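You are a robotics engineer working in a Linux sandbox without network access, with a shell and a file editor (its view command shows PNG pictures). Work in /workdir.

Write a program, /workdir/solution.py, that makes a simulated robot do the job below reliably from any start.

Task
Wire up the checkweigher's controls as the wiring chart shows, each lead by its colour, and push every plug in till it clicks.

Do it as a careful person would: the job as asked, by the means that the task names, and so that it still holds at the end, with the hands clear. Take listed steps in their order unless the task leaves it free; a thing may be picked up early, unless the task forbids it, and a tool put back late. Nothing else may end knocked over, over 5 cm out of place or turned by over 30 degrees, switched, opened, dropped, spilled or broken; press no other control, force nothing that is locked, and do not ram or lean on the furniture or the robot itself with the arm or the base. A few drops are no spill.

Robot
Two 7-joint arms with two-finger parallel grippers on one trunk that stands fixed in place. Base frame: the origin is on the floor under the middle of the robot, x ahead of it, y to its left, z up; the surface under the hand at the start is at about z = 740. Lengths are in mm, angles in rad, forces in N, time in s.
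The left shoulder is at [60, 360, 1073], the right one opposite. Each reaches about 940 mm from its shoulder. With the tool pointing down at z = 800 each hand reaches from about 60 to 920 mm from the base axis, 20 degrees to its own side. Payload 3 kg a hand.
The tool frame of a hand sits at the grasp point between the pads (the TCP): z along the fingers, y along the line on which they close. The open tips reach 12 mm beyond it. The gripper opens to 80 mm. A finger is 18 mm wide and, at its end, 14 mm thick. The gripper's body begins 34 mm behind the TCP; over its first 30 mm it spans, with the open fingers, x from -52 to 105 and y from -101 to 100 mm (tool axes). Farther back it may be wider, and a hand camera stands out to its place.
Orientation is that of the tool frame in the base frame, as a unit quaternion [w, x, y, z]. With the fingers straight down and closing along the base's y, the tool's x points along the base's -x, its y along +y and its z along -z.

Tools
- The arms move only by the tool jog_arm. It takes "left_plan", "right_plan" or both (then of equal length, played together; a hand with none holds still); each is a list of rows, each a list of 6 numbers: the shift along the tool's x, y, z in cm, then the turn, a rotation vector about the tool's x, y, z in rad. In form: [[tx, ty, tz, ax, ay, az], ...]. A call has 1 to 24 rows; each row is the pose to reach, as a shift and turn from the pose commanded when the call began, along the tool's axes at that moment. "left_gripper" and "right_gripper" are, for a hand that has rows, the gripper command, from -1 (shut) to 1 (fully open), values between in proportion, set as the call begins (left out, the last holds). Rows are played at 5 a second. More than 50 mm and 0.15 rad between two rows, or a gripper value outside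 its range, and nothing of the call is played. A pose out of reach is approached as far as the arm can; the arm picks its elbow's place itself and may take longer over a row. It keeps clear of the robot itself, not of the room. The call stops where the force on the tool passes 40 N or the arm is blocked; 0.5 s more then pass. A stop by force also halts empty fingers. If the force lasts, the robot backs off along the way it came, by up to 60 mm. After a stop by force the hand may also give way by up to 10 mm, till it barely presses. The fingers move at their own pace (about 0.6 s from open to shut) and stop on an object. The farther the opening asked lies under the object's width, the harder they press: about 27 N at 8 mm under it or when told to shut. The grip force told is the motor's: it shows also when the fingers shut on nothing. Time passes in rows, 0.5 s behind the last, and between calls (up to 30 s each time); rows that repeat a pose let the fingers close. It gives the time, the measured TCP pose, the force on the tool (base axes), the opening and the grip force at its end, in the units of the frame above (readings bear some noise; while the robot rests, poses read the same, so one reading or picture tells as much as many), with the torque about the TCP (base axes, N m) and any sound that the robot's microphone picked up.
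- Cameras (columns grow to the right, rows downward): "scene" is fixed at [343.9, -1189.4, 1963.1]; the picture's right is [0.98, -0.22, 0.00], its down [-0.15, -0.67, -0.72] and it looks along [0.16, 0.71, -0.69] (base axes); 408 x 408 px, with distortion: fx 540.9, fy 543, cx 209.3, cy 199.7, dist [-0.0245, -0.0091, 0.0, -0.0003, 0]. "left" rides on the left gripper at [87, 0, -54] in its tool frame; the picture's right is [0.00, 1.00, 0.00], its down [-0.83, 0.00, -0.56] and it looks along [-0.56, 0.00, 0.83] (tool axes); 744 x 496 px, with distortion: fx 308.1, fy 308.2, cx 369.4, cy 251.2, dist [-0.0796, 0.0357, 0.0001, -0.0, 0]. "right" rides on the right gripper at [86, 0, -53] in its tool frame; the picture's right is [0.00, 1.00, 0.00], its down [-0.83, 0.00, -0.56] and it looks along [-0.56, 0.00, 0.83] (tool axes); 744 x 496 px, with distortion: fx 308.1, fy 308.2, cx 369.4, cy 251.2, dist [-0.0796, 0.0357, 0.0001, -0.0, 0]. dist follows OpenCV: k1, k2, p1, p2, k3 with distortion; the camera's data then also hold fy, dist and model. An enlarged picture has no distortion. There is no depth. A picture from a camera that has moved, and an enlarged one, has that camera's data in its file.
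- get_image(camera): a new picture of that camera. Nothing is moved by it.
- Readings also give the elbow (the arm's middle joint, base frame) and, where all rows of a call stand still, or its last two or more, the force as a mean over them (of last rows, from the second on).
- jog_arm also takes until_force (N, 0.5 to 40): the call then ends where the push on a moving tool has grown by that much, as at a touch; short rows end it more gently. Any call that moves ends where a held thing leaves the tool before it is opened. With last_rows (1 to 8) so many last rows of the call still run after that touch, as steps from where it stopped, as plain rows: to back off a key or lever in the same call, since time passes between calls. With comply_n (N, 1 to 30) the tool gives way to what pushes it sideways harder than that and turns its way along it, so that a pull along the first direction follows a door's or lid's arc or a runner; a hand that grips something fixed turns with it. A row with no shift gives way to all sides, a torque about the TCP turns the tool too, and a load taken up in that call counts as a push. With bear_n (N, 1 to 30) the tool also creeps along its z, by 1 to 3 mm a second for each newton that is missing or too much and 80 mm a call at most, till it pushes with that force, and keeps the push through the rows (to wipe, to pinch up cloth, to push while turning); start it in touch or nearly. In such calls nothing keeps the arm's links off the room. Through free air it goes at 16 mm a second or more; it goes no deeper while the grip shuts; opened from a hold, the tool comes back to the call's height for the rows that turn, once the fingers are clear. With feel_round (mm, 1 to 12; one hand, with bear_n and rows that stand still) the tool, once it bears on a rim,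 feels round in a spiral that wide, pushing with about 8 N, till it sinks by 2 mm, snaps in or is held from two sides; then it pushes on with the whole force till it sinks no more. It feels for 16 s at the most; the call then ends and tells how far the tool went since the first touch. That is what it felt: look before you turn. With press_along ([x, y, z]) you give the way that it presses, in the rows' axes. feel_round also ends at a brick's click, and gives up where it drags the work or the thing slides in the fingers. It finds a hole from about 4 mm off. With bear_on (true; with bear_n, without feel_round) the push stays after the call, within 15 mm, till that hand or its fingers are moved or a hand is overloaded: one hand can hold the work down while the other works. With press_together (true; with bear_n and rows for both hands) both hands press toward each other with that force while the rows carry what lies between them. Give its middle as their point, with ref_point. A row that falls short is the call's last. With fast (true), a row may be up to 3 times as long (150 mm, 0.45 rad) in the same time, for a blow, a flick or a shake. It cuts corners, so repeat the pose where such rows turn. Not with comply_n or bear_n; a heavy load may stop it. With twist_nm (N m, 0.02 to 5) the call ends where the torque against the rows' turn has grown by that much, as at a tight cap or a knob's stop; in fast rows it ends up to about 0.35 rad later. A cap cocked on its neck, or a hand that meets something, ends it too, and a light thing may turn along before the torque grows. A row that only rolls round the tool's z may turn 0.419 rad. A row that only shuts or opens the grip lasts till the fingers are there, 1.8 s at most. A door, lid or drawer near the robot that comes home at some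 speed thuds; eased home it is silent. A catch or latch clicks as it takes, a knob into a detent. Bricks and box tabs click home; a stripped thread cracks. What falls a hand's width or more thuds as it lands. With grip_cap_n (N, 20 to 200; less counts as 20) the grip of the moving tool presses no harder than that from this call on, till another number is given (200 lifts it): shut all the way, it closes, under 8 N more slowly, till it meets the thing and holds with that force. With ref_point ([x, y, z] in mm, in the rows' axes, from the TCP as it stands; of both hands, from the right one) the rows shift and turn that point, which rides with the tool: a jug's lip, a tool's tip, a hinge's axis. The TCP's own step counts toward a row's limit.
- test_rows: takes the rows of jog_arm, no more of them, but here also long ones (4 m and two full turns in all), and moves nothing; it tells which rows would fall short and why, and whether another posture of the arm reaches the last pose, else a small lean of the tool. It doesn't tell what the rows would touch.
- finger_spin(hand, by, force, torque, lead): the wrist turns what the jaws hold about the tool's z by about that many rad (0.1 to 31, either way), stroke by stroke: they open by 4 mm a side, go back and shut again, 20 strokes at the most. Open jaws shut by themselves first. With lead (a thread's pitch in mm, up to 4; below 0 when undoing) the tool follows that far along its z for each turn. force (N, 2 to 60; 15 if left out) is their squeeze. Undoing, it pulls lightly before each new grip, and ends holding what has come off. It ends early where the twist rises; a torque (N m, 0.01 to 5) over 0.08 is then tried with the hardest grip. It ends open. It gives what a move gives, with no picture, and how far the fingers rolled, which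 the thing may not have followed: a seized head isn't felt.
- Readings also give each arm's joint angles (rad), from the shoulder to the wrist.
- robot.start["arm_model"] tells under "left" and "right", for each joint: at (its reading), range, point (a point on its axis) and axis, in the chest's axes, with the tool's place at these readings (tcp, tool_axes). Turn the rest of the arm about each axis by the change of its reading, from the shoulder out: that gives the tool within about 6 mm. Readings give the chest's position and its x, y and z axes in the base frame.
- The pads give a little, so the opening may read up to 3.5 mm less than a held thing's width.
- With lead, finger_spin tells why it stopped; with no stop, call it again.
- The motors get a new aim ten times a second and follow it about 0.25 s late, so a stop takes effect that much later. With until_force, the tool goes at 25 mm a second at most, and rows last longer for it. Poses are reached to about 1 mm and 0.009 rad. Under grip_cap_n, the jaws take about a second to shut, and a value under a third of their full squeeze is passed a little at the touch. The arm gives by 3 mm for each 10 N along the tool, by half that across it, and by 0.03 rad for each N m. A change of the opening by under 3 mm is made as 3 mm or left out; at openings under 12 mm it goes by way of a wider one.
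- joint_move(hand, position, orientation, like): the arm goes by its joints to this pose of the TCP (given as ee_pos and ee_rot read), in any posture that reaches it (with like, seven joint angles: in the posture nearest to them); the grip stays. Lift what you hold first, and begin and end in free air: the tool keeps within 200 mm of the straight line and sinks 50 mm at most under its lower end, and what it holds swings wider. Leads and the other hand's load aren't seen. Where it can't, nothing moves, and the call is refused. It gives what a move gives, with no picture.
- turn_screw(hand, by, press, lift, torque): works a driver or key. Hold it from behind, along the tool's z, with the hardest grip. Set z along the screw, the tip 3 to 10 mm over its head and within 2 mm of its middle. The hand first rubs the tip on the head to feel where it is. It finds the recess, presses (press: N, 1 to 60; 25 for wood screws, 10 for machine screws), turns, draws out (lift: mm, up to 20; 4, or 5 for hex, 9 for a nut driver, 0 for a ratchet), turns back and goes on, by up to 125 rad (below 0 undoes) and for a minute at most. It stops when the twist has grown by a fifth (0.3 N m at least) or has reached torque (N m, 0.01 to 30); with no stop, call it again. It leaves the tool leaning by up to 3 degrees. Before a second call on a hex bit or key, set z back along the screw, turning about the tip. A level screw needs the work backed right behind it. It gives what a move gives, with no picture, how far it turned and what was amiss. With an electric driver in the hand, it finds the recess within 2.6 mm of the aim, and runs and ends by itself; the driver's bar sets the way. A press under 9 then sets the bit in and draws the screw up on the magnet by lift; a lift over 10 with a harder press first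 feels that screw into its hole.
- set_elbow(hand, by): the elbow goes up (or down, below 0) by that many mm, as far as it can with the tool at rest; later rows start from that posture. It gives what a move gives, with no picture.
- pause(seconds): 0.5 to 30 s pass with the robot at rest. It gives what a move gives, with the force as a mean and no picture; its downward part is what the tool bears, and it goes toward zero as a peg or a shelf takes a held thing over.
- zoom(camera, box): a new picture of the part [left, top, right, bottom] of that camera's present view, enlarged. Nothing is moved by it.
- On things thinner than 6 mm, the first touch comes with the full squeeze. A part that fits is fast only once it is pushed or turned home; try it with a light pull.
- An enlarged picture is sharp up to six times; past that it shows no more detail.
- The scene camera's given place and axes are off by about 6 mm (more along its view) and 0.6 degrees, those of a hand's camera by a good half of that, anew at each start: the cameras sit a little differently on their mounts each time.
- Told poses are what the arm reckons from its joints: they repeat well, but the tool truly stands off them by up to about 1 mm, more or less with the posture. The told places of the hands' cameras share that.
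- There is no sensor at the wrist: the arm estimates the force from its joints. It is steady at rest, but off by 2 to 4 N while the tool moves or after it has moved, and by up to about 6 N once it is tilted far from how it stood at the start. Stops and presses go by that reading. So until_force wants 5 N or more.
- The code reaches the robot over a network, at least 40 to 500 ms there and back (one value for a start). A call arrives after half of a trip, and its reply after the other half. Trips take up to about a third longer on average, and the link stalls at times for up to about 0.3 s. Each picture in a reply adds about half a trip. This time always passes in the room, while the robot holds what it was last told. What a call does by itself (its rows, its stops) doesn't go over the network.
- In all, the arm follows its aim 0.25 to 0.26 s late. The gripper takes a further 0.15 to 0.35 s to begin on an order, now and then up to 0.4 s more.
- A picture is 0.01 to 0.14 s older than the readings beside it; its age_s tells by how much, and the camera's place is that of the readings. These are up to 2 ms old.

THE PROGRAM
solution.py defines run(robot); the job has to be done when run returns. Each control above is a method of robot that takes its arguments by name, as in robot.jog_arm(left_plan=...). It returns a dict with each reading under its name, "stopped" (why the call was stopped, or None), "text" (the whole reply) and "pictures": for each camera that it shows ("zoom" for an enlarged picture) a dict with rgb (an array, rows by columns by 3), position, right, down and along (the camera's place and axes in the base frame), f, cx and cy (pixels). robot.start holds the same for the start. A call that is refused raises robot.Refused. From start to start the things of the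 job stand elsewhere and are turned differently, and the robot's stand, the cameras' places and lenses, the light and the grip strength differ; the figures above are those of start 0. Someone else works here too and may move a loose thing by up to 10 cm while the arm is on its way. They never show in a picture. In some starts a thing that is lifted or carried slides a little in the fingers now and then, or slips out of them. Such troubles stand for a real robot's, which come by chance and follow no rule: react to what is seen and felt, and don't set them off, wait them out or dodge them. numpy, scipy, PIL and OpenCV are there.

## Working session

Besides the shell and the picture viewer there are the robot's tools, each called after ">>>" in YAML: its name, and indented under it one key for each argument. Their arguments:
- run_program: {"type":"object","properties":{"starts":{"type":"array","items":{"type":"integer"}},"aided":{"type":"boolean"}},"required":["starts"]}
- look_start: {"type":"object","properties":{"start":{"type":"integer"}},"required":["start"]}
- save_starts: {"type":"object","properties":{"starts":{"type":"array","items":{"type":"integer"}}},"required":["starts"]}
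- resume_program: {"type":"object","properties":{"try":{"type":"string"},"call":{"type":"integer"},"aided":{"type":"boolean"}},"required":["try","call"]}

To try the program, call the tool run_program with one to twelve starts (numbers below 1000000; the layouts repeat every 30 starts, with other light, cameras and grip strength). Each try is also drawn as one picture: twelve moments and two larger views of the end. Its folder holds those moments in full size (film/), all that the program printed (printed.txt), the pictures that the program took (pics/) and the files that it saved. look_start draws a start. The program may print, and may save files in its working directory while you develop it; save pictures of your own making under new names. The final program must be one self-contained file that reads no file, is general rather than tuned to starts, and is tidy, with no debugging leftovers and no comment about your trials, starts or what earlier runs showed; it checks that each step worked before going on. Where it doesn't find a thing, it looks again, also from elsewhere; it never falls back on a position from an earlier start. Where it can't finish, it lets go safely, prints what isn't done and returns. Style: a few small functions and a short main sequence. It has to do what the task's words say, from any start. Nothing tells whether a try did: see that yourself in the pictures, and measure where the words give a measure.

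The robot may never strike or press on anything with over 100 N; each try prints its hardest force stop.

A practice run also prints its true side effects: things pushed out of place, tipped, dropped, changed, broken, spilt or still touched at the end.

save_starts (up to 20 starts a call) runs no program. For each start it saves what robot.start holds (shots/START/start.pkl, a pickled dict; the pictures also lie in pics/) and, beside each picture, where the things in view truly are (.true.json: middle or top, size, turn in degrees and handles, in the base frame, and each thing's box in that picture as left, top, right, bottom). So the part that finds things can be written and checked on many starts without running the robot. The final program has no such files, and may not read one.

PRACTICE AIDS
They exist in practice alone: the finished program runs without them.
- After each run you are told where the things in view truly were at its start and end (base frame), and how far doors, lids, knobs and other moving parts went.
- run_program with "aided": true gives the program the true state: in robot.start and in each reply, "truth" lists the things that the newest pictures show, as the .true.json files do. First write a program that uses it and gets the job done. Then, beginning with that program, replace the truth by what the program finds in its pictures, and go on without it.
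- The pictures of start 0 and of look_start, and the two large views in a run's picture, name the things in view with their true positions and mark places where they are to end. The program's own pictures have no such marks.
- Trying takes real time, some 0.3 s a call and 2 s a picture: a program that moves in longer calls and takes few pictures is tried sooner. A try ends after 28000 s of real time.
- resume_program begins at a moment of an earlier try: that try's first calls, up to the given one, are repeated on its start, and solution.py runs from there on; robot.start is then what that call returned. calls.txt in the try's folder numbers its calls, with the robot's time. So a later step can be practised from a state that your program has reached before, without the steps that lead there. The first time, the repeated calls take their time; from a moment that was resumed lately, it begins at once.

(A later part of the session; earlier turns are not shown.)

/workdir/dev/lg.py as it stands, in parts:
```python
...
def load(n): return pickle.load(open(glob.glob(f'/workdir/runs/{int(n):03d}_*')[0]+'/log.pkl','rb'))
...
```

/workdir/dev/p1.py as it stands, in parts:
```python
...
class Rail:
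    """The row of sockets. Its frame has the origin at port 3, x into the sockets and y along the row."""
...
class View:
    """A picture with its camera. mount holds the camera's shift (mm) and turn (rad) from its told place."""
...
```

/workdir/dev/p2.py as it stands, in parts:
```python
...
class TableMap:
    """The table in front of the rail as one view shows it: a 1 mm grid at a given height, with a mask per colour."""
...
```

```bash
cd /workdir && cat dev/p2.py dev/p2b.py
```

```text
# ---------------------------------------------------------------- finding the plugs

HUES = {"red": (0, 9), "yellow": (45, 12), "green": (130, 35), "blue": (222, 25)}  # middle and half width, degrees
BODY_RADIUS, BODY_HALF, NUT_FRONT, PIN_TIP = 6.6, 11.2, 20.0, 29.0  # mm, from the middle of the coloured body
FINGER_ROW = 330  # the fingers fill a hand camera's picture from this row on


def ramp(value, low, high):
    return np.clip((value - low) / (high - low), 0, 1)


def colour_masks(rgb, grey):
    """Soft masks of the four bright lead colours; grey is how a neutral surface looks."""
    hsv = cv2.cvtColor((rgb / grey).astype(np.float32), cv2.COLOR_RGB2HSV)
    vivid = ramp(hsv[..., 1], 0.25, 0.55) * ramp(hsv[..., 2], 0.08, 0.2)
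    return {colour: vivid * ramp(np.abs((hsv[..., 0] - hue + 180) % 360 - 180), width + 6, width)
            for colour, (hue, width) in HUES.items()}


class TableMap:
    """The table in front of the rail as one view shows it: a 1 mm grid at a given height, with a mask per colour."""
    AHEAD, LEFT = np.arange(-520.0, 0.0), np.arange(-700.0, 650.0)

    def __init__(self, view, rail, height=PLUG_Z):
        self.view, self.rail, self.height = view, rail, height
        grid = plane_grid(rail.point(0, 0, height - SOCKET_Z), rail.axes[0], self.AHEAD, rail.axes[1], self.LEFT)
        self.seen = view.shows(grid, 2) & (view.project(grid)[..., 1] < FINGER_ROW)
        self.rgb = view.sample(view.rgb, grid)
        rgb = self.rgb.astype(np.float32)
        pale = self.seen & (rgb.min(2) > 0.65 * rgb.max(2))
        grey = np.median(rgb[pale], axis=0) if pale.any() else np.full(3, 160.0)
        self.masks = colour_masks(rgb, grey)
        value = (rgb / grey).max(2).astype(np.float32)
        around = cv2.morphologyEx(cv2.blur(value * self.seen, (5, 5)), cv2.MORPH_CLOSE, np.ones((31, 31)))
        self.masks["black"] = ramp(value / (around + 0.01), 0.68, 0.45) * (1 - np.clip(sum(self.masks.values()), 0, 1))
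        self.masks = {colour: (mask * self.seen).astype(np.float32) for colour, mask in self.masks.items()}

    def values(self, image, points):
        """The map's values where the camera sees these points."""
        eye = self.view.eye
        local = self.rail.local(eye + (points - eye) * (self.height - eye[2]) / (points[..., 2:] - eye[2]))
        return map_coordinates(image, [local[..., 0] - self.AHEAD[0], local[..., 1] - self.LEFT[0]], order=1)

    def plug_score(self, colour, centres, yaw):
        """How well a plug with its body's middle at centres covers the colour's mask and leaves its edges free."""
        axis, sight = heading(yaw), unit(centres.mean(0) - self.view.eye)
        across = unit(np.cross(axis, sight))
        stretch = abs(axis @ sight) / np.linalg.norm(np.cross(axis, sight))
        end = BODY_HALF + 4.5 * stretch

        def cover(along, beside):
            spots = plane_grid(np.zeros(3), axis, np.array(along), across, np.array(beside)).reshape(-1, 3)
            return self.values(self.masks[colour], centres[:, None] + spots).mean(1)

        body = cover(np.linspace(1.5 - end, end - 1.5, 7), [-4.8, -3, 3, 4.8])
        tail = cover(-end - np.array([3, 6, 9, 12, 18, 24]), [-1, 1])
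        flanks = cover(np.linspace(-9, 9, 5), [-8.5, 8.5])
        neck = cover(-end - np.array([2, 4, 7, 10]), [-6, 6])
        front = cover(end + np.array([2, 5, 12, 16]), [-4, 0, 4])
        return body ** 2 * (0.4 + 0.6 * tail) * (1 - 0.6 * flanks) * (1 - 0.6 * neck) * (1 - 0.6 * front)

    def plugs(self, colour):
        """The plugs of this colour, best first."""
        disc = (np.hypot(*np.mgrid[-5:6, -5:6]) <= 5).astype(np.float32)
        thick = cv2.filter2D(self.masks[colour], -1, disc / disc.sum())
        thick = cv2.GaussianBlur(thick, (0, 0), 2)
        peaks = np.argwhere((thick > 0.6) & (thick == cv2.dilate(thick, np.ones((11, 11)))))
        steps = np.arange(-8.0, 9, 2)
        nearby = plane_grid(np.zeros(3), heading(0), steps, heading(90), steps).reshape(-1, 3)
        found = []
        for i, j in peaks[np.argsort(self.AHEAD[peaks[:, 0]] > -50, kind="stable")][:25]:
            spots = self.rail.point(self.AHEAD[i], self.LEFT[j], self.height - SOCKET_Z) + nearby
            yaws = np.arange(-180, 180, 12)
            scores = np.array([self.plug_score(colour, spots, yaw) for yaw in yaws])
            a, b = np.unravel_index(scores.argmax(), scores.shape)
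            if scores[a, b] < 0.25:
                continue
            first = np.array([*spots[b, :2], yaws[a]])
            fit = minimize(lambda p: -self.plug_score(colour, np.array([[p[0], p[1], self.height]]), p[2])[0], first,
                           method="Nelder-Mead", options={"initial_simplex": first + np.r_[[[0, 0, 0]], np.diag([2, 2, 6])],
                                                          "xatol": 0.1, "fatol": 1e-3})
            found.append(Plug(colour, np.array([*fit.x[:2], self.height]), (fit.x[2] + 180) % 360 - 180, -fit.fun))
        kept = []
        for plug in sorted(found, key=lambda p: -p.score):
            if plug.score > 0.35 and all(np.linalg.norm(plug.centre - other.centre) > 13 for other in kept):
                kept.append(plug)
        return kept


class Plug:
    def __init__(self, colour, centre, yaw, score):
        self.colour, self.centre, self.yaw, self.score = colour, centre, yaw, score


# ---------------------------------------------------------------- the plug in the fingers

def edge_lookup(view):
    """Returns a function that tells, from 0 to 1, how well curves in space follow edges in the picture."""
    smooth = cv2.GaussianBlur(np.sqrt(view.rgb.astype(np.float32)), (0, 0), 2)
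    gy, gx = np.gradient(smooth, axis=(0, 1))
    tensor = [(a * b).sum(2) for a, b in ((gx, gx), (gx, gy), (gy, gy))]
    floor = 4 * np.median(np.sqrt(tensor[0] + tensor[2])) + 0.02

    def lookup(curves):
        pixel = view.project(curves)
        tx, ty = np.moveaxis(unit(np.gradient(pixel, axis=-2)), -1, 0)
        xx, xy, yy = (map_coordinates(t, [pixel[..., 1], pixel[..., 0]], order=1) for t in tensor)
        across = np.sqrt(np.maximum(xx * ty ** 2 - 2 * xy * tx * ty + yy * tx ** 2, 0))
        along = np.sqrt(np.maximum(xx * tx ** 2 + 2 * xy * tx * ty + yy * ty ** 2, 0))
        return (np.maximum(across - along, 0) / (across + floor)).mean(-1)
    return lookup


def measure_held(view, centre, axes):
    """Fits the rims of a held plug that is expected at centre, along the first of the level axes.

    Returns its body's middle, the way it points and the quality of the fit.
    """
    lookup = edge_lookup(view)
    rims = [(NUT_FRONT, 7.25, -45, 45, 1.0), (BODY_HALF, BODY_RADIUS, -50, 50, 1.0), (-BODY_HALF, 4.0, -80, 80, 0.6),
            (-9.6, BODY_RADIUS, 75, 145, 0.7), (-9.6, BODY_RADIUS, -145, -75, 0.7)]

    def quality(shifts):  # rows of: ahead, left, rise at the nut's front, rise at the body's rear
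        total = 0
        for station, radius, first, last, weight in rims:
            angles = np.radians(np.linspace(first, last, 15))
            ring = np.c_[np.full(15, station), radius * np.sin(angles), radius * np.cos(angles)]
            rise = shifts[:, 3] + (shifts[:, 2] - shifts[:, 3]) * (station + 10) / (NUT_FRONT + 10)
            total = total + weight * lookup(centre + (ring + np.c_[shifts[:, :2], rise][:, None]) @ axes)
        return total / 4

    def search(around, *steps):
        shifts = around + np.stack(np.meshgrid(*steps), -1).reshape(-1, 4)
        scores = quality(shifts) - 0.0015 * (shifts ** 2 @ [0.3, 2, 1, 1])
        return shifts[scores.argmax()]

    rises, fine = np.arange(-7, 7.1, 0.2), np.arange(-0.3, 0.31, 0.1)
    best = search(np.zeros(4), [-4, 0, 4], np.arange(-1, 1.1, 0.25), rises, rises[::2])
    best = search(best, np.arange(-3, 3.1), fine, 2 * fine, 2 * fine)
    best = search(best, [-0.5, 0, 0.5], fine / 3, fine / 2, fine / 2)
    slope = (best[2] - best[3]) / (NUT_FRONT + 10)
    middle = centre + np.array([best[0], best[1], best[3] + 10 * slope]) @ axes
    return middle, unit(axes[0] + slope * axes[2]), quality(best[None])[0]
```

```bash
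cd /workdir && cat dev/p3.py dev/rec.py dev/lg.py dev/t2.py dev/t3.py dev/maps.py dev/zs.py
```

```text
# ---------------------------------------------------------------- the arms

class Arm:
    """One arm: the pose it was told (aim), what it last read, and its own calibration against the rail."""

    def __init__(self, robot, side):
        self.robot, self.side, self.sign = robot, side, 1 if side == "left" else -1
        self.mount, self.rail, self.sounds = np.zeros(6), None, ""
        self.note(robot.start)
        self.aim, self.aim_axes = self.position, self.axes

    def note(self, reply):
        w, x, y, z = reply[self.side + "_ee_rot"]
        self.position, self.axes = np.array(reply[self.side + "_ee_pos"]), Rotation.from_quat([x, y, z, w]).as_matrix()
        self.width, self.force = reply[self.side + "_width"], np.array(reply[self.side + "_wrist_force"])
        self.sounds += " ".join(line for line in reply["text"].splitlines() if line.startswith("heard"))

    def move(self, *poses, opening=None, step=40.0, rest=0, **options):
        """Goes in straight lines through the poses (position, axes); returns why it stopped early, or None."""
        path, (position, axes) = [], (self.aim, self.aim_axes)
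        for goal, goal_axes in poses:
            turn = Rotation.from_matrix(axes.T @ goal_axes).as_rotvec()
            count = int(max(np.linalg.norm(goal - position) / step, np.linalg.norm(turn) / 0.13)) + 1
            path += [(position + (goal - position) * k / count, axes @ Rotation.from_rotvec(turn * k / count).as_matrix())
                     for k in range(1, count + 1)]
            position, axes = goal, goal_axes
        path += [(position, axes)] * rest
        if opening is not None:
            options[self.side + "_gripper"] = opening / 40 - 1
        for first in range(0, len(path), 24):
            part = path[first:first + 24]
            options[self.side + "_plan"] = [
                np.r_[(p - self.aim) @ self.aim_axes / 10, Rotation.from_matrix(self.aim_axes.T @ a).as_rotvec()].tolist()
                for p, a in part]
            reply = self.robot.jog_arm(**options)
            self.note(reply)
            if reply["stopped"]:
                self.aim, self.aim_axes = self.position, self.axes
                return reply["stopped"]
            self.aim, self.aim_axes = part[-1]
        return None

    def shift(self, by, **options):
        return self.move((self.aim + by, self.aim_axes), **options)

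    def look(self):
        reply = self.robot.get_image(camera=self.side)
        return View(reply["pictures"][self.side], self.mount)

    def look_at_fingers(self):
        reply = self.robot.zoom(camera=self.side, box=[290, 316, 450, 436])
        return View(reply["pictures"]["zoom"], self.mount)

    def park(self):
        self.move((np.array([*self.aim[:2], max(self.aim[2], TABLE_Z + 160)]), self.aim_axes),
                  (np.array([480.0, 480.0 * self.sign, TABLE_Z + 280]), tool_axes(0, 0)))


def locate_rail(arm):
    arm.move((np.array([500.0, 60.0 * arm.sign, TABLE_Z + 170]), tool_axes(0, 18)))
    return find_rail(arm.look())


def calibrate(arm, rail):
    """Looks at this arm's half of the rail from several sides, and fits rail and camera to what it sees."""
    inner, outer = (40, 230) if arm.side == "left" else (-60, -270)
    pictures = []
    for left, ahead, up, yaw, lean in [(inner, -70, 90, 35, 5), (inner, -90, 50, 0, LEAN),
                                       (outer, -90, 50, 0, LEAN), (outer, -70, 90, -35, 5)]:
        arm.move((rail.point(ahead, left, up), tool_axes(rail.yaw + yaw * arm.sign, lean)))
        pictures.append(arm.look().picture)
    arm.rail, arm.mount, count, miss = fit_rail(pictures, rail, arm.mount)
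    print(arm.side, arm.rail.origin.round(2), round(arm.rail.yaw, 2), arm.mount.round(3), count, round(miss, 2))


def survey(arm, left):
    arm.move((arm.rail.point(-190, left, 150), tool_axes(arm.rail.yaw, 0)), opening=60)
    return TableMap(arm.look(), arm.rail)


def pick(arm, plug):
    """Takes the plug by its body; returns where its pin's tip is in the tool frame, or None."""
    arm.move((plug.centre + 45 * heading(plug.yaw) + 105 * UP, tool_axes(plug.yaw, 0)), opening=40)
    table = TableMap(arm.look(), arm.rail)
    again = [p for p in table.plugs(plug.colour) if np.linalg.norm(p.centre - plug.centre) < 25]
    if not again:
        return None
    print("  close look", (again[0].centre - plug.centre).round(1), round(again[0].yaw - plug.yaw, 1), round(again[0].score, 2))
    plug = again[0]
    axes, grip = tool_axes(plug.yaw, LEAN), plug.centre - 2 * heading(plug.yaw)
    arm.move((grip + 60 * UP, axes), (grip + 20 * UP, axes), opening=23, step=25)
    error = (arm.position - arm.aim) * [1, 1, 0]
    arm.move((grip - error + 4 * UP, axes), step=4, until_force=6)
    arm.shift(np.zeros(3), opening=0, rest=2)
    print("  grasp", (arm.position - grip).round(1), arm.width, arm.force)
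    if not 12 < arm.width < 15.5:
        arm.shift(np.zeros(3), opening=24, rest=2)
        arm.shift(70 * UP)
        return None
    tip = (plug.centre + PIN_TIP * heading(plug.yaw) - arm.position) @ arm.axes
    return tip * [1, 0, 1]


def plug_in(arm, tip, name):
    rail, socket = arm.rail, arm.rail.socket(name)
    axes, into = tool_axes(rail.yaw, LEAN), rail.axes[0]
    touch = socket - axes @ tip
    high = TABLE_Z + 80
    above = touch - 25 * into
    arm.move((np.array([*arm.aim[:2], high]), arm.aim_axes), (np.array([*above[:2], high]), axes), step=20)
    arm.look_at_fingers()
    if not 12 < arm.width < 15.5:
        return False
    for left, up in [(0, 0), (0, 2), (0, -2), (2, 0), (-2, 0)]:
        offset = left * rail.axes[1] + up * UP
        arm.move((touch + offset - 16 * into, axes), (touch + offset - 5 * into, axes), step=10)
        error = arm.position + arm.axes @ tip - (socket + offset - 5 * into)
        arm.shift(-error + 1.5 * into, step=3)
        before = rail.local(arm.position + arm.axes @ tip)
        arm.sounds = ""
        stop = arm.shift(20 * into, step=3, rest=1)
        print("  push", error.round(1), before.round(1), rail.local(arm.position + arm.axes @ tip).round(1), arm.force, arm.width, arm.sounds, stop)
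        if "snap" in arm.sounds:
            arm.shift(((arm.position - arm.aim) @ into + 1) * into, step=5)
            arm.look_at_fingers()
            arm.shift(np.zeros(3), opening=25, rest=2)
            arm.shift(50 * UP - 8 * into, step=20)
            return True
        arm.shift(-22 * into, step=8)
    return False


JOB = [("left", "green", "load cell", "port 1"), ("left", "yellow", "photo eye", "port 2"),
       ("right", "blue", "port 4", "reject valve"), ("right", "red", "belt encoder", "port 3"),
       ("right", "black", "warning beacon", "port 5")]


def run(robot):
    arms = {side: Arm(robot, side) for side in ("left", "right")}
    arms["right"].park()
    rail = locate_rail(arms["left"])
    for side, arm in arms.items():
        calibrate(arm, rail)
        for _, colour, *names in [j for j in JOB if j[0] == side]:
            for k, name in enumerate(names):
                for attempt in range(2):
                    table = survey(arm, np.mean([SOCKETS[n] for n in names]))
                    plugs = [p for p in table.plugs(colour) if p.score > 0.5 and arm.rail.local(p.centre)[0] < -45][:2 - k]
                    print(colour, name, [(arm.rail.local(p.centre)[:2].round(), round(p.yaw), round(p.score, 2)) for p in plugs])
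                    if not plugs:
                        break
                    outward = SOCKETS[name] - SOCKETS[names[1 - k]]
                    plug = max(plugs, key=lambda p: p.centre[1] * outward)
                    tip = pick(arm, plug)
                    if tip is not None:
                        if not plug_in(arm, tip, name):
                            return
                        break
        survey(arm, 130 * arm.sign)
        arm.park()


_run = run


def run(robot):
    import pickle, traceback, time
    log = [("start", {}, robot.start)]

    class Rec:
        start, Refused = robot.start, robot.Refused

        def __getattr__(self, name):
            def call(**kw):
                r = getattr(robot, name)(**kw)
                log.append((name, dict(kw), r))
                heard = [l for l in r["text"].splitlines() if l.startswith("heard")]
                if (heard and heard != ["heard: snap"]) or (r.get("stopped") and "as much as was asked" not in r["stopped"]):
                    print("   !", len(log) - 1, heard, (r.get("stopped") or "")[:150])
                return r
            return call
    global NCALL
    NCALL = lambda: len(log) - 1
    try:
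        _run(Rec())
    finally:
        pickle.dump(log, open("log.pkl", "wb"))
import pickle,sys,glob,numpy as np
def load(n): return pickle.load(open(glob.glob(f'/workdir/runs/{int(n):03d}_*')[0]+'/log.pkl','rb'))
if __name__=='__main__':
    l=load(sys.argv[1])
    for i in range(int(sys.argv[2]),int(sys.argv[3])+1):
        n,kw,r=l[i]
        s='left' if 'left_plan' in kw else 'right'
        if n=='jog_arm': print(i,len(kw[s+'_plan']),np.round(kw[s+'_plan'][-1],2),{k:v for k,v in kw.items() if 'plan' not in k},r[s+'_ee_pos'],r[s+'_ee_rot'],r[s+'_wrist_force'],r[s+'_width'],r[s+'_joint angles'],r['stopped'],[t for t in r['text'].splitlines() if not t.startswith(('left','right','chest','time','stopped'))])
        else: print(i,n,kw)
import sys,time,pickle,json
exec(open('dev/p1.py').read()+open('dev/p2.py').read())
np.set_printoptions(precision=1,suppress=True,linewidth=200)
RAIL={0:(760,30),1:(710,-20),2:(710,-20),3:(710,-70),4:(660,-20),5:(760,80),6:(660,80),7:(710,-70),8:(710,30),9:(710,30),10:(760,30),11:(660,-20),12:(660,-20),13:(710,-20),14:(710,-70),15:(710,30),16:(760,130),17:(760,80),18:(760,130),19:(760,80)}
import collections
st=collections.defaultdict(list); t0=time.time()
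for s in range(20):
    d=pickle.load(open(f'shots/{s}/start.pkl','rb'))
    for c in ['left','right']:
        T=[t for t in json.load(open(f'shots/{s}/pics/000_{c}.true.json'))['things'] if 'plug' in t['name']]
        m=TableMap(View(d['pictures'][c]),Rail(*RAIL[s],0))
        for col in m.masks:
            ps=m.plugs(col); used=set()
            for t in T:
                if not t['name'].startswith(col): continue
                cen=np.array(t['centre'])-3.7*heading(t['yaw']+90)
                if not m.view.shows(cen,25) or m.view.project(cen)[1]>310: continue
                e=[np.linalg.norm(p.centre-cen) for p in ps]
                if e and min(e)<16:
                    p=ps[int(np.argmin(e))]; used.add(id(p)); st[col].append((p.score,min(e),abs((p.yaw-t['yaw']-90+180)%360-180)))
                    if st[col][-1][2]>12: print('yaw',s,c,col,p.centre,p.yaw,t['yaw']+90,p.score)
                else: print('miss',s,c,col,cen,m.view.project(cen))
            for p in ps:
                if id(p) not in used and min([np.linalg.norm(p.centre-t['centre']) for t in T if t['name'].startswith(col)]+[99])>20: print('extra',s,c,col,m.rail.local(p.centre),round(p.yaw),round(p.score,2))
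for k,v in st.items(): print(k,len(v),np.percentile(v,[0,10,50,90,100],axis=0).T.round(2).tolist())
print(time.time()-t0)
import sys,time; sys.path.insert(0,'dev')
from lg import *
exec(open('dev/p1.py').read()+open('dev/p2.py').read()+open('dev/p2b.py').read())
l=load(8)
M={'left':np.array([1.938,0.391,1.962,0,0.002,0.002]),'right':np.array([-.25,-4.08,-8.73,-.001,-.006,.004])}
ims=[]
for i,(n,kw,r) in enumerate(l):
    if n!='zoom': continue
    c=kw['camera']; v=View(r['pictures']['zoom'],M[c]); p=np.array(l[i-1][2][c+'_ee_pos'])
    cen=p+[2,0,-7.8]; t=time.time()
    m,a,q=measure_held(v,cen,np.eye(3))
    print(i,(m-cen).round(2),np.degrees(a[2]).round(1),(m+29*a-cen-[29,0,0]).round(2),round(q,2),round(time.time()-t,1))
    im=v.rgb.copy(); b=np.cross(a,[0,1,0])
    for s,rad,f,la in [(20,7.25,-45,45),(11.2,6.6,-50,50),(-11.2,4,-80,80),(-9.6,6.6,75,145),(-9.6,6.6,-145,-75)]:
        for an in np.radians(np.linspace(f,la,8)):
            cv2.circle(im,tuple(v.project(m+s*a+rad*np.sin(an)*np.array([0,1,0])+rad*np.cos(an)*b).round().astype(int).tolist()),2,(255,0,255),-1)
    ims.append(im[::-1,::-1][130:450,220:540])
ims=ims[::2]+ims[-1:]
cv2.imwrite('v/a.png',np.vstack([np.hstack(ims[i:i+5]) for i in (0,5)])[...,::-1])
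import sys; sys.path.insert(0,'dev')
from lg import *
exec(open('dev/p1.py').read()+open('dev/p2.py').read())
l=load(8)
last=None
for i,(n,kw,r) in enumerate(l):
    t=r.get('truth'); t=t['things'] if isinstance(t,dict) else t
    g=[(x['centre'],x['yaw'],x['tilt']) for x in t or [] if x['name']=='green plug' and x['centre'][1]>200]
    if g and g!=last: print(i,n,g); last=g
M={'left':np.array([1.938,0.391,1.962,0,0.002,0.002]),'right':np.array([-.25,-4.08,-8.73,-.001,-.006,.004])}
rail=Rail(760,30,0); ims=[]
idx=[i for i,(n,kw,r) in enumerate(l) if n=='get_image']
print(idx)
for i in [61,63,155,157,169]:
    if i not in idx: i=min(idx,key=lambda k:abs(k-i))
    c=l[i][1]['camera']; m=TableMap(View(l[i][2]['pictures'][c],M[c]),rail)
    y=int(m.rail.local(m.view.eye)[1]+700)
    sl=(slice(220,520),slice(y-170,y+170))
    a=np.vstack([m.rgb[sl][::-1,::-1],np.dstack([m.masks['black'][sl][::-1,::-1]*255]*3).astype(np.uint8)]); ims.append(a)
cv2.imwrite('v/a.png',np.hstack(ims)[...,::-1])
import sys; sys.path.insert(0,'dev')
from lg import *
import cv2
l=load(sys.argv[1]); z=[(i,r['pictures']['zoom']['rgb']) for i,(n,kw,r) in enumerate(l) if n=='zoom']
print(z[0][1].shape)
ims=[]
for i,im in z[::int(sys.argv[2])]:
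    im=cv2.resize(im[::-1,::-1],None,fx=.5,fy=.5,interpolation=cv2.INTER_AREA); cv2.putText(im,str(i),(5,20),0,0.7,(255,0,255),2); ims.append(im)
while len(ims)%5: ims.append(ims[0]*0)
cv2.imwrite('v/a.png',np.vstack([np.hstack(ims[i:i+5]) for i in range(0,len(ims),5)])[...,::-1])
```

```bash
cd /workdir && cat runs/008_start0/printed.txt | head -80; ls runs/008_start0 runs/008_start0/film; cat shots/0/pics/000_scene.true.json | head -c 3500; python3 dev/lg.py 8 20 45
```

```text
left [760.45  30.26 779.7 ] 0.07 [ 1.938  0.391  1.962 -0.     0.002  0.002] 20 0.09
green load cell [(array([-135.,  152.]), -6, np.float64(0.97)), (array([-143.,   68.]), -6, np.float64(0.9))]
  close look [ 0.5 -0.1  0. ] -0.4 1.0
   ! 17 [] stopped in row 5 (left hand): the force on the tool passed its limit at 40 N (the readings are from after the stop); the commanded pose is now the mea
  grasp [-0.3 -0.2  7.9] 13.7 [-2.   1.1  1.4]
  push [-0.1  0.6 -0.2] [ -3.  185.1   0. ] [  9.7 184.6  -0.3] [-24.9   3.    5.7] 13.7 heard: snap None
green port 1 [(array([-133.,   58.]), -34, np.float64(0.94))]
  close look [ 0.3 -1.2  0. ] -1.0 0.95
  grasp [0.5 0.2 7.6] 13.5 [-1.8  0.1  2. ]
  push [-0.7  0.2  1.1] [-3.4 84.2 -0.1] [ 9.7 83.7  0.2] [-22.1   4.    6.7] 13.5 heard: snap None
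yellow photo eye [(array([-178.,  288.]), 15, np.float64(0.98)), (array([-157.,  208.]), 12, np.float64(0.92))]
  close look [-1.   0.5  0. ] -1.0 1.0
   ! 49 [] stopped in row 5 (left hand): the force on the tool passed its limit at 40 N (the readings are from after the stop); the commanded pose is now the mea
  grasp [-0.3 -0.1  7.6] 13.7 [-0.7  0.8 -0.3]
  push [-0.4  0.4 -0.4] [-2.800e+00  2.849e+02  2.000e-01] [ 11.3 284.7  -0.7] [-21.   -3.7   2.9] 13.5 heard: snap None
yellow port 2 [(array([-125.,  183.]), -32, np.float64(0.53))]
  close look [ 0.2 -0.6  0. ] 0.4 0.47
  grasp [-0.4  0.2  7.7] 13.5 [-3.3  0.3  1.6]
  push [0.4 0.1 0.7] [-3.4 42.3 -0.4] [10.  41.8 -0. ] [-24.8   3.8   5.3] 13.7 heard: snap None
right [759.73  29.77 779.7 ] 0.05 [-2.510e-01 -4.083e+00 -8.731e+00 -1.000e-03 -6.000e-03  4.000e-03] 17 0.12
blue port 4 [(array([-79.,  21.]), -1, np.float64(1.0)), (array([-83., -63.]), -3, np.float64(0.99))]
  close look [-0.5  0.6  0. ] -0.7 1.0
  grasp [ 0.6 -0.2  7.8] 13.7 [-1.   2.2  0.6]
  push [-0.3 -0.1 -0.4] [ -3.4 -42.6  -0.4] [ 10.1 -41.8  -0.2] [-23.2  -3.3   4.7] 13.7 heard: snap None
blue reject valve [(array([-67., -76.]), 7, np.float64(0.98))]
  close look [-1.2 -0.2  0. ] 0.3 1.0
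  grasp [-0.1  0.6  7.8] 13.5 [-1.1  1.  -0.1]
  push [-0.6 -0.2 -0.1] [  -3.7 -181.    -0.5] [ 9.600e+00 -1.799e+02  1.000e-01] [-23.3  -0.2   4.7] 13.5 heard: snap None
red belt encoder [(array([-106., -123.]), -6, np.float64(0.99)), (array([-113., -206.]), -5, np.float64(0.98))]
  close look [-0.9 -0.1  0. ] 0.0 1.0
  grasp [-0.3  0.2  8.1] 13.7 [-1.6  1.6  0.4]
  push [ 0.3 -0.1 -0.4] [  -3.8 -270.2   -0.5] [   9.4 -270.1   -0.4] [-24.4   1.1   3.2] 13.7 heard: snap None
red port 3 [(array([-100., -118.]), 28, np.float64(0.99))]
  close look [-0.4 -0.1  0. ] 1.7 1.0
  grasp [-0.5  0.   7.8] 13.7 [-2.5  2.4  1.5]
  push [ 0.5 -0.4 -0.2] [-3.4  0.4  0.8] [10.1  0.1 -0.1] [-20.8  -5.6   4.6] 13.7 heard: snap None
black warning beacon [(array([-132., -278.]), 27, np.float64(0.51))]
  close look [ 1.7 -3.7  0. ] -4.6 0.56
  grasp [ 0.  -0.8  8.1] 13.7 [-2.7  1.6  1.3]
  push [ 0.1  1.2 -0.7] [  -3.3 -355.     0.6] [   7.1 -355.    -1.2] [-31.5   1.8   5.5] 13.7 heard: snap None
black port 5 []
runs/008_start0:
calls.txt
film
film.png
log.pkl
pics
printed.txt
solution.py

runs/008_start0/film:
00_0s.png
01_18s.png
02_43s.png
03_61s.png
04_78s.png
05_98s.png
06_122s.png
07_147s.png
08_176s.png
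09_208s.png
10_258s.png
11_302s.png
{"time_s": 0.0, "things": [{"name": "green lead", "centre": [502.0, 148.0, 743.0], "corners": [[427.0, 121.0, 742.0], [598.0, 100.0, 747.0], [605.0, 184.0, 747.0], [432.0, 175.0, 742.0]], "top_z": 747.0, "box": [132, 172, 188, 194]}, {"name": "green plug", "centre": [630.0, 181.0, 747.0], "size": [15.0, 15.0, 50.0], "yaw": -96.0, "tilt": 90, "foot_top_z": [740.0, 755.0], "box": [193, 167, 200, 172]}, {"name": "green plug", "centre": [622.0, 98.0, 747.0], "size": [15.0, 15.0, 50.0], "yaw": -95.0, "tilt": 90, "foot_top_z": [740.0, 755.0], "box": [188, 184, 203, 189]}, {"name": "yellow lead", "centre": [476.0, 249.0, 743.0], "corners": [[401.0, 263.0, 741.0], [414.0, 202.0, 742.0], [583.0, 235.0, 747.0], [562.0, 313.0, 747.0]], "top_z": 747.0, "box": [121, 149, 172, 178]}, {"name": "yellow plug", "centre": [585.0, 320.0, 747.0], "size": [15.0, 15.0, 50.0], "yaw": -75.0, "tilt": 90, "foot_top_z": [740.0, 755.0]}, {"name": "yellow plug", "centre": [607.0, 239.0, 747.0], "size": [15.0, 15.0, 50.0], "yaw": -80.0, "tilt": 90, "foot_top_z": [740.0, 755.0]}, {"name": "red lead", "centre": [530.0, -123.0, 743.0], "corners": [[451.0, -137.0, 742.0], [625.0, -174.0, 747.0], [633.0, -91.0, 747.0], [465.0, -83.0, 742.0]], "top_z": 747.0, "box": [153, 226, 216, 254]}, {"name": "red plug", "centre": [658.0, -93.0, 747.0], "size": [15.0, 15.0, 50.0], "yaw": -95.0, "tilt": 90, "foot_top_z": [740.0, 755.0], "box": [212, 223, 228, 229]}, {"name": "red plug", "centre": [650.0, -177.0, 747.0], "size": [15.0, 15.0, 50.0], "yaw": -95.0, "tilt": 90, "foot_top_z": [740.0, 755.0], "box": [216, 244, 233, 250]}, {"name": "blue lead", "centre": [558.0, 15.0, 743.0], "corners": [[490.0, -12.0, 742.0], [655.0, -32.0, 747.0], [659.0, 52.0, 747.0], [484.0, 45.0, 742.0]],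 "top_z": 747.0, "box": [154, 194, 214, 221]}, {"name": "blue plug", "centre": [684.0, 51.0, 747.0], "size": [15.0, 15.0, 50.0], "yaw": -93.0, "tilt": 90, "foot_top_z": [740.0, 755.0], "box": [209, 191, 225, 196]}, {"name": "blue plug", "centre": [680.0, -33.0, 747.0], "size": [15.0, 15.0, 50.0], "yaw": -93.0, "tilt": 90, "foot_top_z": [740.0, 755.0], "box": [214, 208, 230, 214]}, {"name": "black lead", "centre": [534.0, -332.0, 743.0], "corners": [[461.0, -330.0, 742.0], [476.0, -385.0, 742.0], [642.0, -338.0, 747.0], [614.0, -259.0, 747.0]], "top_z": 747.0, "box": [170, 270, 237, 319]}, {"name": "black plug", "centre": [638.0, -251.0, 747.0], "size": [15.0, 15.0, 50.0], "yaw": -71.0, "tilt": 90, "foot_top_z": [740.0, 755.0], "box": [219, 262, 235, 271]}, {"name": "black plug", "centre": [666.0, -330.0, 747.0], "size": [15.0, 15.0, 50.0], "yaw": -71.0, "tilt": 90, "foot_top_z": [740.0, 755.0], "box": [237, 281, 252, 291]}]}20 zoom {'camera': 'left', 'box': [290, 316, 450, 436]}
21 6 [-0.44 -0.    3.79 -0.   -0.   -0.  ] {} [723.8, 215.8, 787.4] [0.216, -0.001, 0.976, -0.001] [-2.8, 1.9, 1.0] 13.7 [0.066, 0.752, 0.077, 1.878, -0.887, 0.127, 0.974] None ['stops so far: 1, the hardest at 40 N']
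22 1 [-0.16 -0.06  0.06  0.    0.    0.  ] {} [725.9, 215.3, 787.6] [0.216, -0.001, 0.976, -0.001] [-2.9, 1.4, 0.6] 13.7 [0.065, 0.756, 0.08, 1.869, -0.883, 0.133, 0.969] None ['stops so far: 1, the hardest at 40 N']
23 8 [-1.81  0.    0.85  0.    0.    0.  ] {} [738.7, 214.8, 787.5] [0.212, 0.0, 0.977, 0.001] [-24.9, 3.0, 5.7] 13.7 [0.033, 0.784, 0.122, 1.82, -0.848, 0.173, 0.915] None ['heard: snap', 'stops so far: 1, the hardest at 40 N']
24 2 [ 0.53 -0.   -0.25  0.    0.    0.  ] {} [738.6, 214.9, 787.4] [0.214, -0.001, 0.977, -0.001] [-9.1, 0.8, 1.8] 13.7 [0.038, 0.782, 0.113, 1.824, -0.852, 0.162, 0.922] None ['stops so far: 1, the hardest at 40 N']
25 zoom {'camera': 'left', 'box': [290, 316, 450, 436]}
26 3 [0. 0. 0. 0. 0. 0.] {'left_gripper': -0.375} [738.6, 214.9, 787.4] [0.214, -0.001, 0.977, -0.001] [-2.5, 0.7, 1.0] 24.7 [0.038, 0.782, 0.115, 1.824, -0.85, 0.164, 0.92] None ['stops so far: 1, the hardest at 40 N']
27 3 [-1.39 -0.   -4.87  0.    0.    0.  ] {} [731.4, 216.1, 837.0] [0.217, -0.001, 0.976, -0.001] [-1.8, 0.0, 1.0] 24.7 [-0.009, 0.658, 0.173, 1.908, -0.805, 0.206, 0.869] None ['stops so far: 1, the hardest at 40 N']
28 5 [ 10.74  -4.99 -15.16  -0.     0.44  -0.  ] {'left_gripper': 0.5} [570.1, 165.3, 928.8] [0.002, -0.001, 1.0, -0.001] [0.3, 0.1, -1.5] 59.7 [-0.25, 0.232, 0.62, 2.224, -0.202, 0.735, 0.508] None ['stops so far: 1, the hardest at 40 N']
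29 get_image {'camera': 'left'}
30 5 [ -9.48 -10.2    7.74   0.     0.     0.59] {'left_gripper': 0.0} [665.6, 63.0, 851.5] [0.0, 0.294, 0.956, 0.001] [-3.0, -0.9, -0.5] 39.7 [-0.045, 0.759, 0.583, 1.684, -0.524, 0.86, 0.166] None ['stops so far: 1, the hardest at 40 N']
31 get_image {'camera': 'left'}
32 6 [ 4.61 -0.08  8.5   0.   -0.44  0.02] {'left_gripper': -0.42500000000000004} [627.1, 88.1, 767.2] [0.205, 0.292, 0.932, -0.066] [-1.6, 0.4, 2.0] 22.6 [0.161, 0.744, 0.148, 2.037, -0.897, -0.066, 0.546] None ['stops so far: 1, the hardest at 40 N']
33 5 [ 0.7  -0.07  1.44  0.    0.    0.  ] {'until_force': 6} [627.0, 88.0, 754.9] [0.204, 0.293, 0.932, -0.065] [-2.8, 0.8, 3.9] 22.6 [0.199, 0.771, 0.108, 2.021, -0.895, -0.089, 0.56] stopped in row 5 (left hand): the force on the tool changed by as much as was asked; the commanded pose now lies on the row's line, as far along as the tool got ['stops so far: 1, the hardest at 40 N']
34 3 [0. 0. 0. 0. 0. 0.] {'left_gripper': -1.0} [627.0, 87.9, 754.9] [0.205, 0.292, 0.932, -0.065] [-1.8, 0.1, 2.0] 13.5 [0.199, 0.771, 0.108, 2.021, -0.895, -0.089, 0.56] None ['stops so far: 1, the hardest at 40 N']
35 9 [-7.14  6.58 -3.89 -0.26 -0.01 -0.55] {} [703.2, 114.3, 820.5] [0.221, -0.002, 0.975, 0.001] [-3.5, 0.3, 1.2] 13.5 [0.36, 0.682, -0.038, 1.894, -0.688, 0.187, 0.993] None ['stops so far: 1, the hardest at 40 N']
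36 zoom {'camera': 'left', 'box': [290, 316, 450, 436]}
37 6 [-0.43  0.    3.82  0.    0.    0.  ] {} [723.8, 114.3, 788.1] [0.22, -0.002, 0.976, 0.0] [-1.9, 1.0, 0.9] 13.5 [0.349, 0.796, -0.04, 1.784, -0.674, 0.178, 0.972] None ['stops so far: 1, the hardest at 40 N']
38 1 [-0.16 -0.02  0.19  0.    0.    0.  ] {} [726.1, 114.3, 786.9] [0.22, -0.002, 0.976, 0.0] [-2.3, 1.1, 0.8] 13.5 [0.347, 0.803, -0.037, 1.775, -0.67, 0.182, 0.969] None ['stops so far: 1, the hardest at 40 N']
39 8 [-1.81 -0.    0.85  0.    0.    0.  ] {} [739.3, 113.8, 787.4] [0.216, -0.002, 0.976, 0.001] [-22.1, 4.0, 6.7] 13.5 [0.318, 0.833, -0.003, 1.717, -0.646, 0.22, 0.925] None ['heard: snap', 'stops so far: 1, the hardest at 40 N']
40 2 [ 0.59  0.   -0.28  0.    0.    0.  ] {} [739.2, 113.9, 787.3] [0.219, -0.002, 0.976, 0.0] [-3.2, 1.1, 1.4] 13.5 [0.323, 0.831, -0.012, 1.723, -0.649, 0.209, 0.932] None ['stops so far: 1, the hardest at 40 N']
41 zoom {'camera': 'left', 'box': [290, 316, 450, 436]}
42 3 [0. 0. 0. 0. 0. 0.] {'left_gripper': -0.375} [739.1, 113.9, 787.2] [0.219, -0.002, 0.976, 0.0] [-3.0, 1.2, 0.9] 25.5 [0.323, 0.831, -0.012, 1.723, -0.649, 0.209, 0.932] None ['stops so far: 1, the hardest at 40 N']
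43 3 [-1.39  0.   -4.87  0.    0.    0.  ] {} [730.9, 114.9, 836.8] [0.219, -0.002, 0.976, 0.0] [-2.3, 1.2, 2.1] 25.5 [0.278, 0.703, 0.047, 1.801, -0.658, 0.265, 0.918] None ['stops so far: 1, the hardest at 40 N']
44 6 [ 10.72   7.97 -15.33  -0.     0.44  -0.  ] {'left_gripper': 0.5} [568.6, 193.5, 929.3] [0.005, -0.002, 1.0, -0.002] [-0.4, -1.5, 0.2] 60.4 [-0.103, 0.173, 0.421, 2.271, -0.108, 0.703, 0.396] None ['stops so far: 1, the hardest at 40 N']
45 get_image {'camera': 'left'}
```

View /workdir/runs/008_start0/film.png

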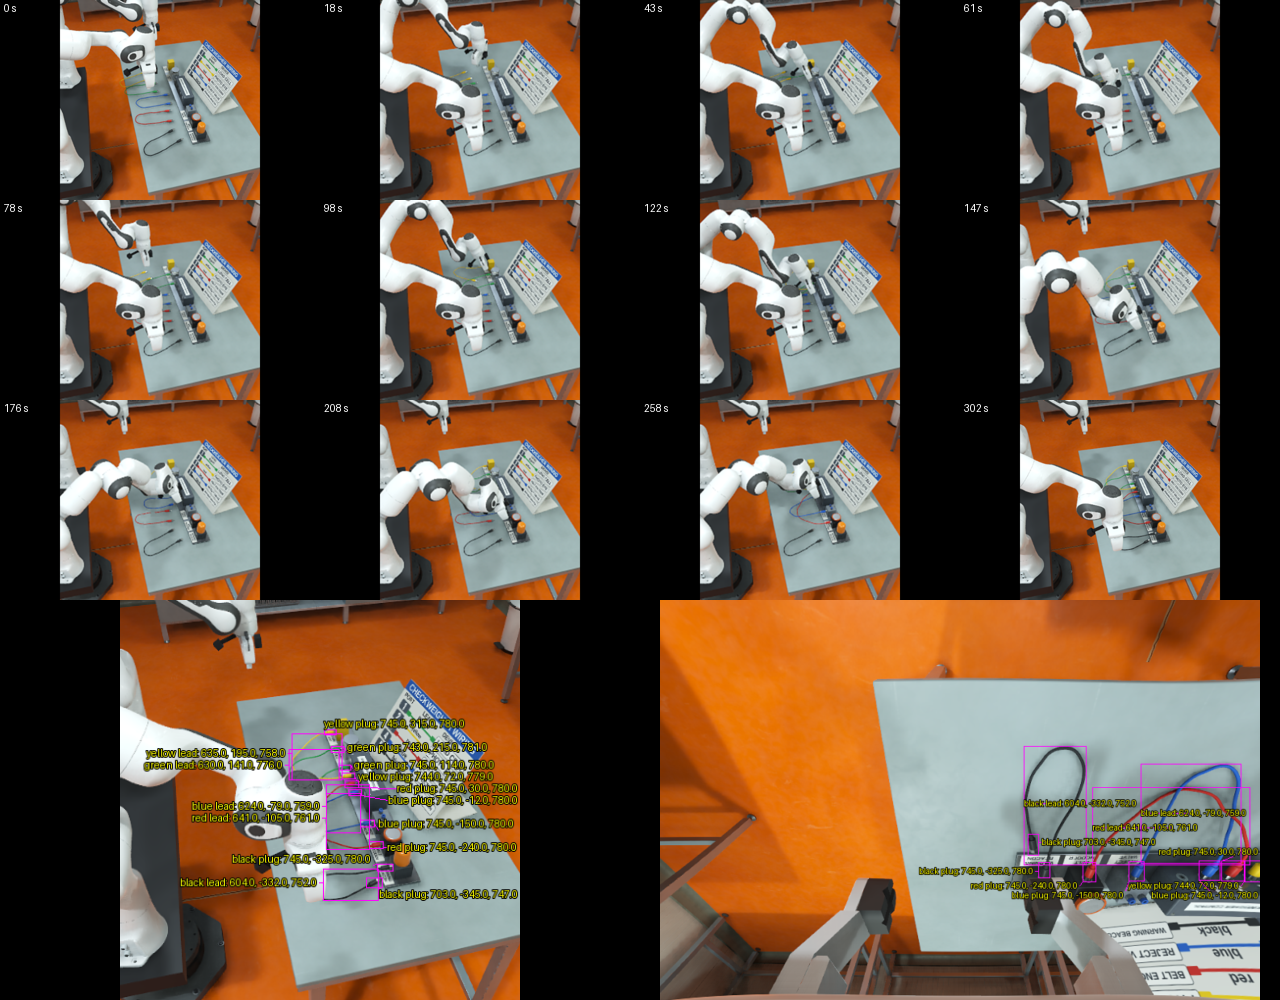

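```bash
cd /workdir && python3 dev/maps.py && ls runs/008_start0/pics | head -80 && cat runs/008_start0/calls.txt | tail -30 | cut -c1-200
```

```text
19 jog_arm [([710.0, 216.0, 812.0], -89.0, 90)]
21 jog_arm [([730.0, 216.0, 780.0], -89.0, 90)]
22 jog_arm [([732.0, 215.0, 780.0], -89.0, 90)]
23 jog_arm [([745.0, 215.0, 780.0], -90.0, 90)]
67 jog_arm [([744.0, 211.0, 781.0], -80.0, 86)]
69 jog_arm [([744.0, 212.0, 781.0], -81.0, 87)]
71 jog_arm [([744.0, 212.0, 781.0], -80.0, 87)]
74 jog_arm [([744.0, 212.0, 781.0], -82.0, 88)]
76 jog_arm [([743.0, 215.0, 781.0], -89.0, 89)]
[3, 5, 7, 9, 11, 13, 15, 29, 31, 45, 47, 61, 63, 77, 80, 82, 84, 86, 88, 90, 104, 106, 120, 122, 136, 138, 152, 154, 168, 170]
000_left.json
000_left.png
000_right.json
000_right.png
000_scene.json
000_scene.png
004_left.json
004_left.png
006_left.json
006_left.png
009_left.json
009_left.png
011_left.json
011_left.png
014_left.json
014_left.png
017_left.json
017_left.png
019_left.json
019_left.png
026_zoom.json
026_zoom.png
032_zoom.json
032_zoom.png
037_left.json
037_left.png
039_left.json
039_left.png
046_zoom.json
046_zoom.png
053_zoom.json
053_zoom.png
058_left.json
058_left.png
060_left.json
060_left.png
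067_zoom.json
067_zoom.png
073_zoom.json
073_zoom.png
078_left.json
078_left.png
080_left.json
080_left.png
087_zoom.json
087_zoom.png
093_zoom.json
093_zoom.png
098_left.json
098_left.png
102_right.json
102_right.png
104_right.json
104_right.png
107_right.json
107_right.png
109_right.json
109_right.png
112_right.json
112_right.png
114_right.json
114_right.png
120_zoom.json
120_zoom.png
126_zoom.json
126_zoom.png
130_right.json
130_right.png
133_right.json
133_right.png
139_zoom.json
139_zoom.png
144_zoom.json
144_zoom.png
149_right.json
149_right.png
151_right.json
151_right.png
157_zoom.json
157_zoom.png
142 251.8 s jog_arm
143 252.3 s zoom
144 254.7 s jog_arm
145 255.8 s jog_arm
146 258.4 s jog_arm
147 259.5 s jog_arm
148 259.9 s zoom
149 262.6 s jog_arm
150 264.2 s jog_arm
151 266.7 s jog_arm
152 267.2 s get_image
153 269.9 s jog_arm
154 270.4 s get_image
155 273.3 s jog_arm
156 275.4 s jog_arm
157 277.3 s jog_arm
158 280.3 s jog_arm
159 280.7 s zoom
160 283.1 s jog_arm
161 284.2 s jog_arm
162 286.8 s jog_arm
163 288.1 s jog_arm
164 288.6 s zoom
165 290.5 s jog_arm
166 292.1 s jog_arm
167 294.5 s jog_arm
168 294.9 s get_image
169 297.3 s jog_arm
170 297.7 s get_image
171 301.5 s jog_arm
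```

View /workdir/v/a.png

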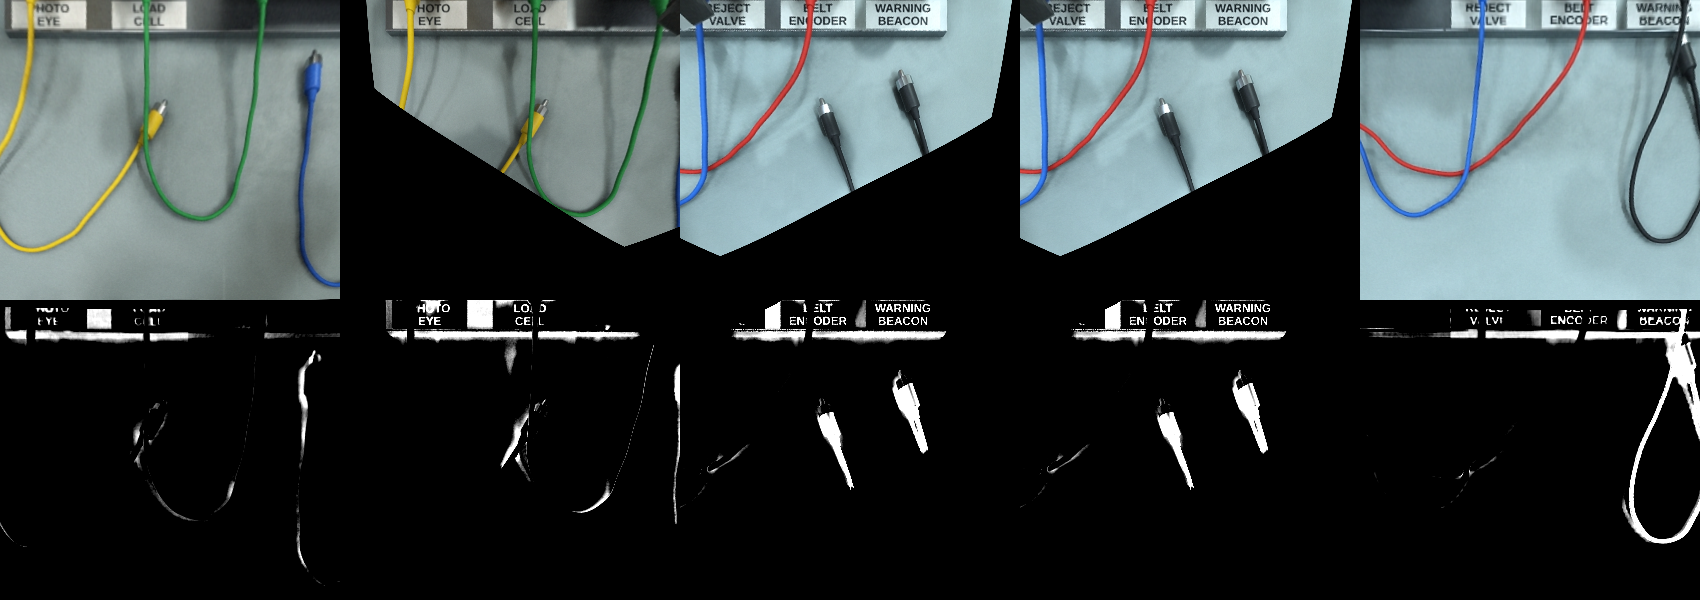

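```bash
cd /workdir && cat > dev/m20.py <<'E'
import sys,time,pickle,json
exec(open('dev/p1.py').read()+open('dev/p2.py').read())
RAIL={0:(760,30),1:(710,-20),2:(710,-20),3:(710,-70),4:(660,-20),5:(760,80),6:(660,80),7:(710,-70),8:(710,30),9:(710,30),10:(760,30),11:(660,-20),12:(660,-20),13:(710,-20),14:(710,-70),15:(710,30),16:(760,130),17:(760,80),18:(760,130),19:(760,80)}
ims=[]
for s in range(20):
    d=pickle.load(open(f'shots/{s}/start.pkl','rb'))
    a=[TableMap(View(d['pictures'][c]),Rail(*RAIL[s],0)) for c in ('left','right')]
    im=np.where((a[1].seen&((a[1].LEFT<0)[None]|~a[0].seen))[...,None],a[1].rgb,a[0].rgb)
    im=np.ascontiguousarray(im[130:,250:1100][::-1,::-1]); cv2.putText(im,str(s),(5,30),0,1,(255,0,255),2)
    ims.append(cv2.resize(im,None,fx=.58,fy=.58,interpolation=cv2.INTER_AREA))
cv2.imwrite('v/a.png',np.vstack([np.hstack(ims[i:i+4]) for i in range(0,20,4)])[...,::-1])
E
python3 dev/m20.py; ls runs/00[2-7]*/pics | grep zoom.png | head -30; cat dev/st2.py | head -30
```

```text
004_zoom.png
008_zoom.png
012_zoom.png
015_zoom.png
020_zoom.png
024_zoom.png
027_zoom.png
034_zoom.png
006_zoom.png
009_zoom.png
015_zoom.png
016_zoom.png
006_zoom.png
012_zoom.png
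028_zoom.png
033_zoom.png
035_zoom.png
086_zoom.png
095_zoom.png
113_zoom.png
037_zoom.png
057_zoom.png
059_zoom.png
079_zoom.png
import sys,json; sys.path.insert(0,'dev')
from lg import *
exec(open('dev/p1.py').read()+open('dev/p2.py').read())
ims=[]
def both(im):
    f=cv2.GaussianBlur(im.astype(np.float32),(0,0),2)+4
    ch=np.log((f[...,0]*0.6+f[...,2]*0.4)/f[...,1]); ch-=np.median(ch)
    return np.vstack([im,np.dstack([np.clip(100+ch*1500,0,255).astype(np.uint8)]*3)])
for s in [1,2,3,4,5,7,8,9,10,11,12,13,14,15,16,17,18,19]:
    d=pickle.load(open(f'shots/{s}/start.pkl','rb')); v=View(d['pictures']['right'])
    T=[t for t in json.load(open(f'shots/{s}/pics/000_right.true.json'))['things'] if t['name']=='black plug']
    t=T[0]; a=heading(t['yaw']+90); b=heading(t['yaw']+180)
    g=plane_grid(np.array(t['centre']),-a,np.arange(-35,45,.5),-b,np.arange(-22,22,.5))
    ims.append(both(v.sample(v.rgb,g)))
l=load(8); M=np.array([-.25,-4.08,-8.73,-.001,-.006,.004])
for i,c in [(154,[666,-330,747.3]),(152,[666,-330,747.3]),(168,[703,-345,747.3])]:
    v=View(l[i][2]['pictures']['right'],M); a=heading(19); b=heading(109)
    g=plane_grid(np.array(c),-a,np.arange(-35,45,.5),-b,np.arange(-22,22,.5)); ims.append(both(v.sample(v.rgb,g)))
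cv2.imwrite('v/a.png',np.hstack(ims)[...,::-1])
```

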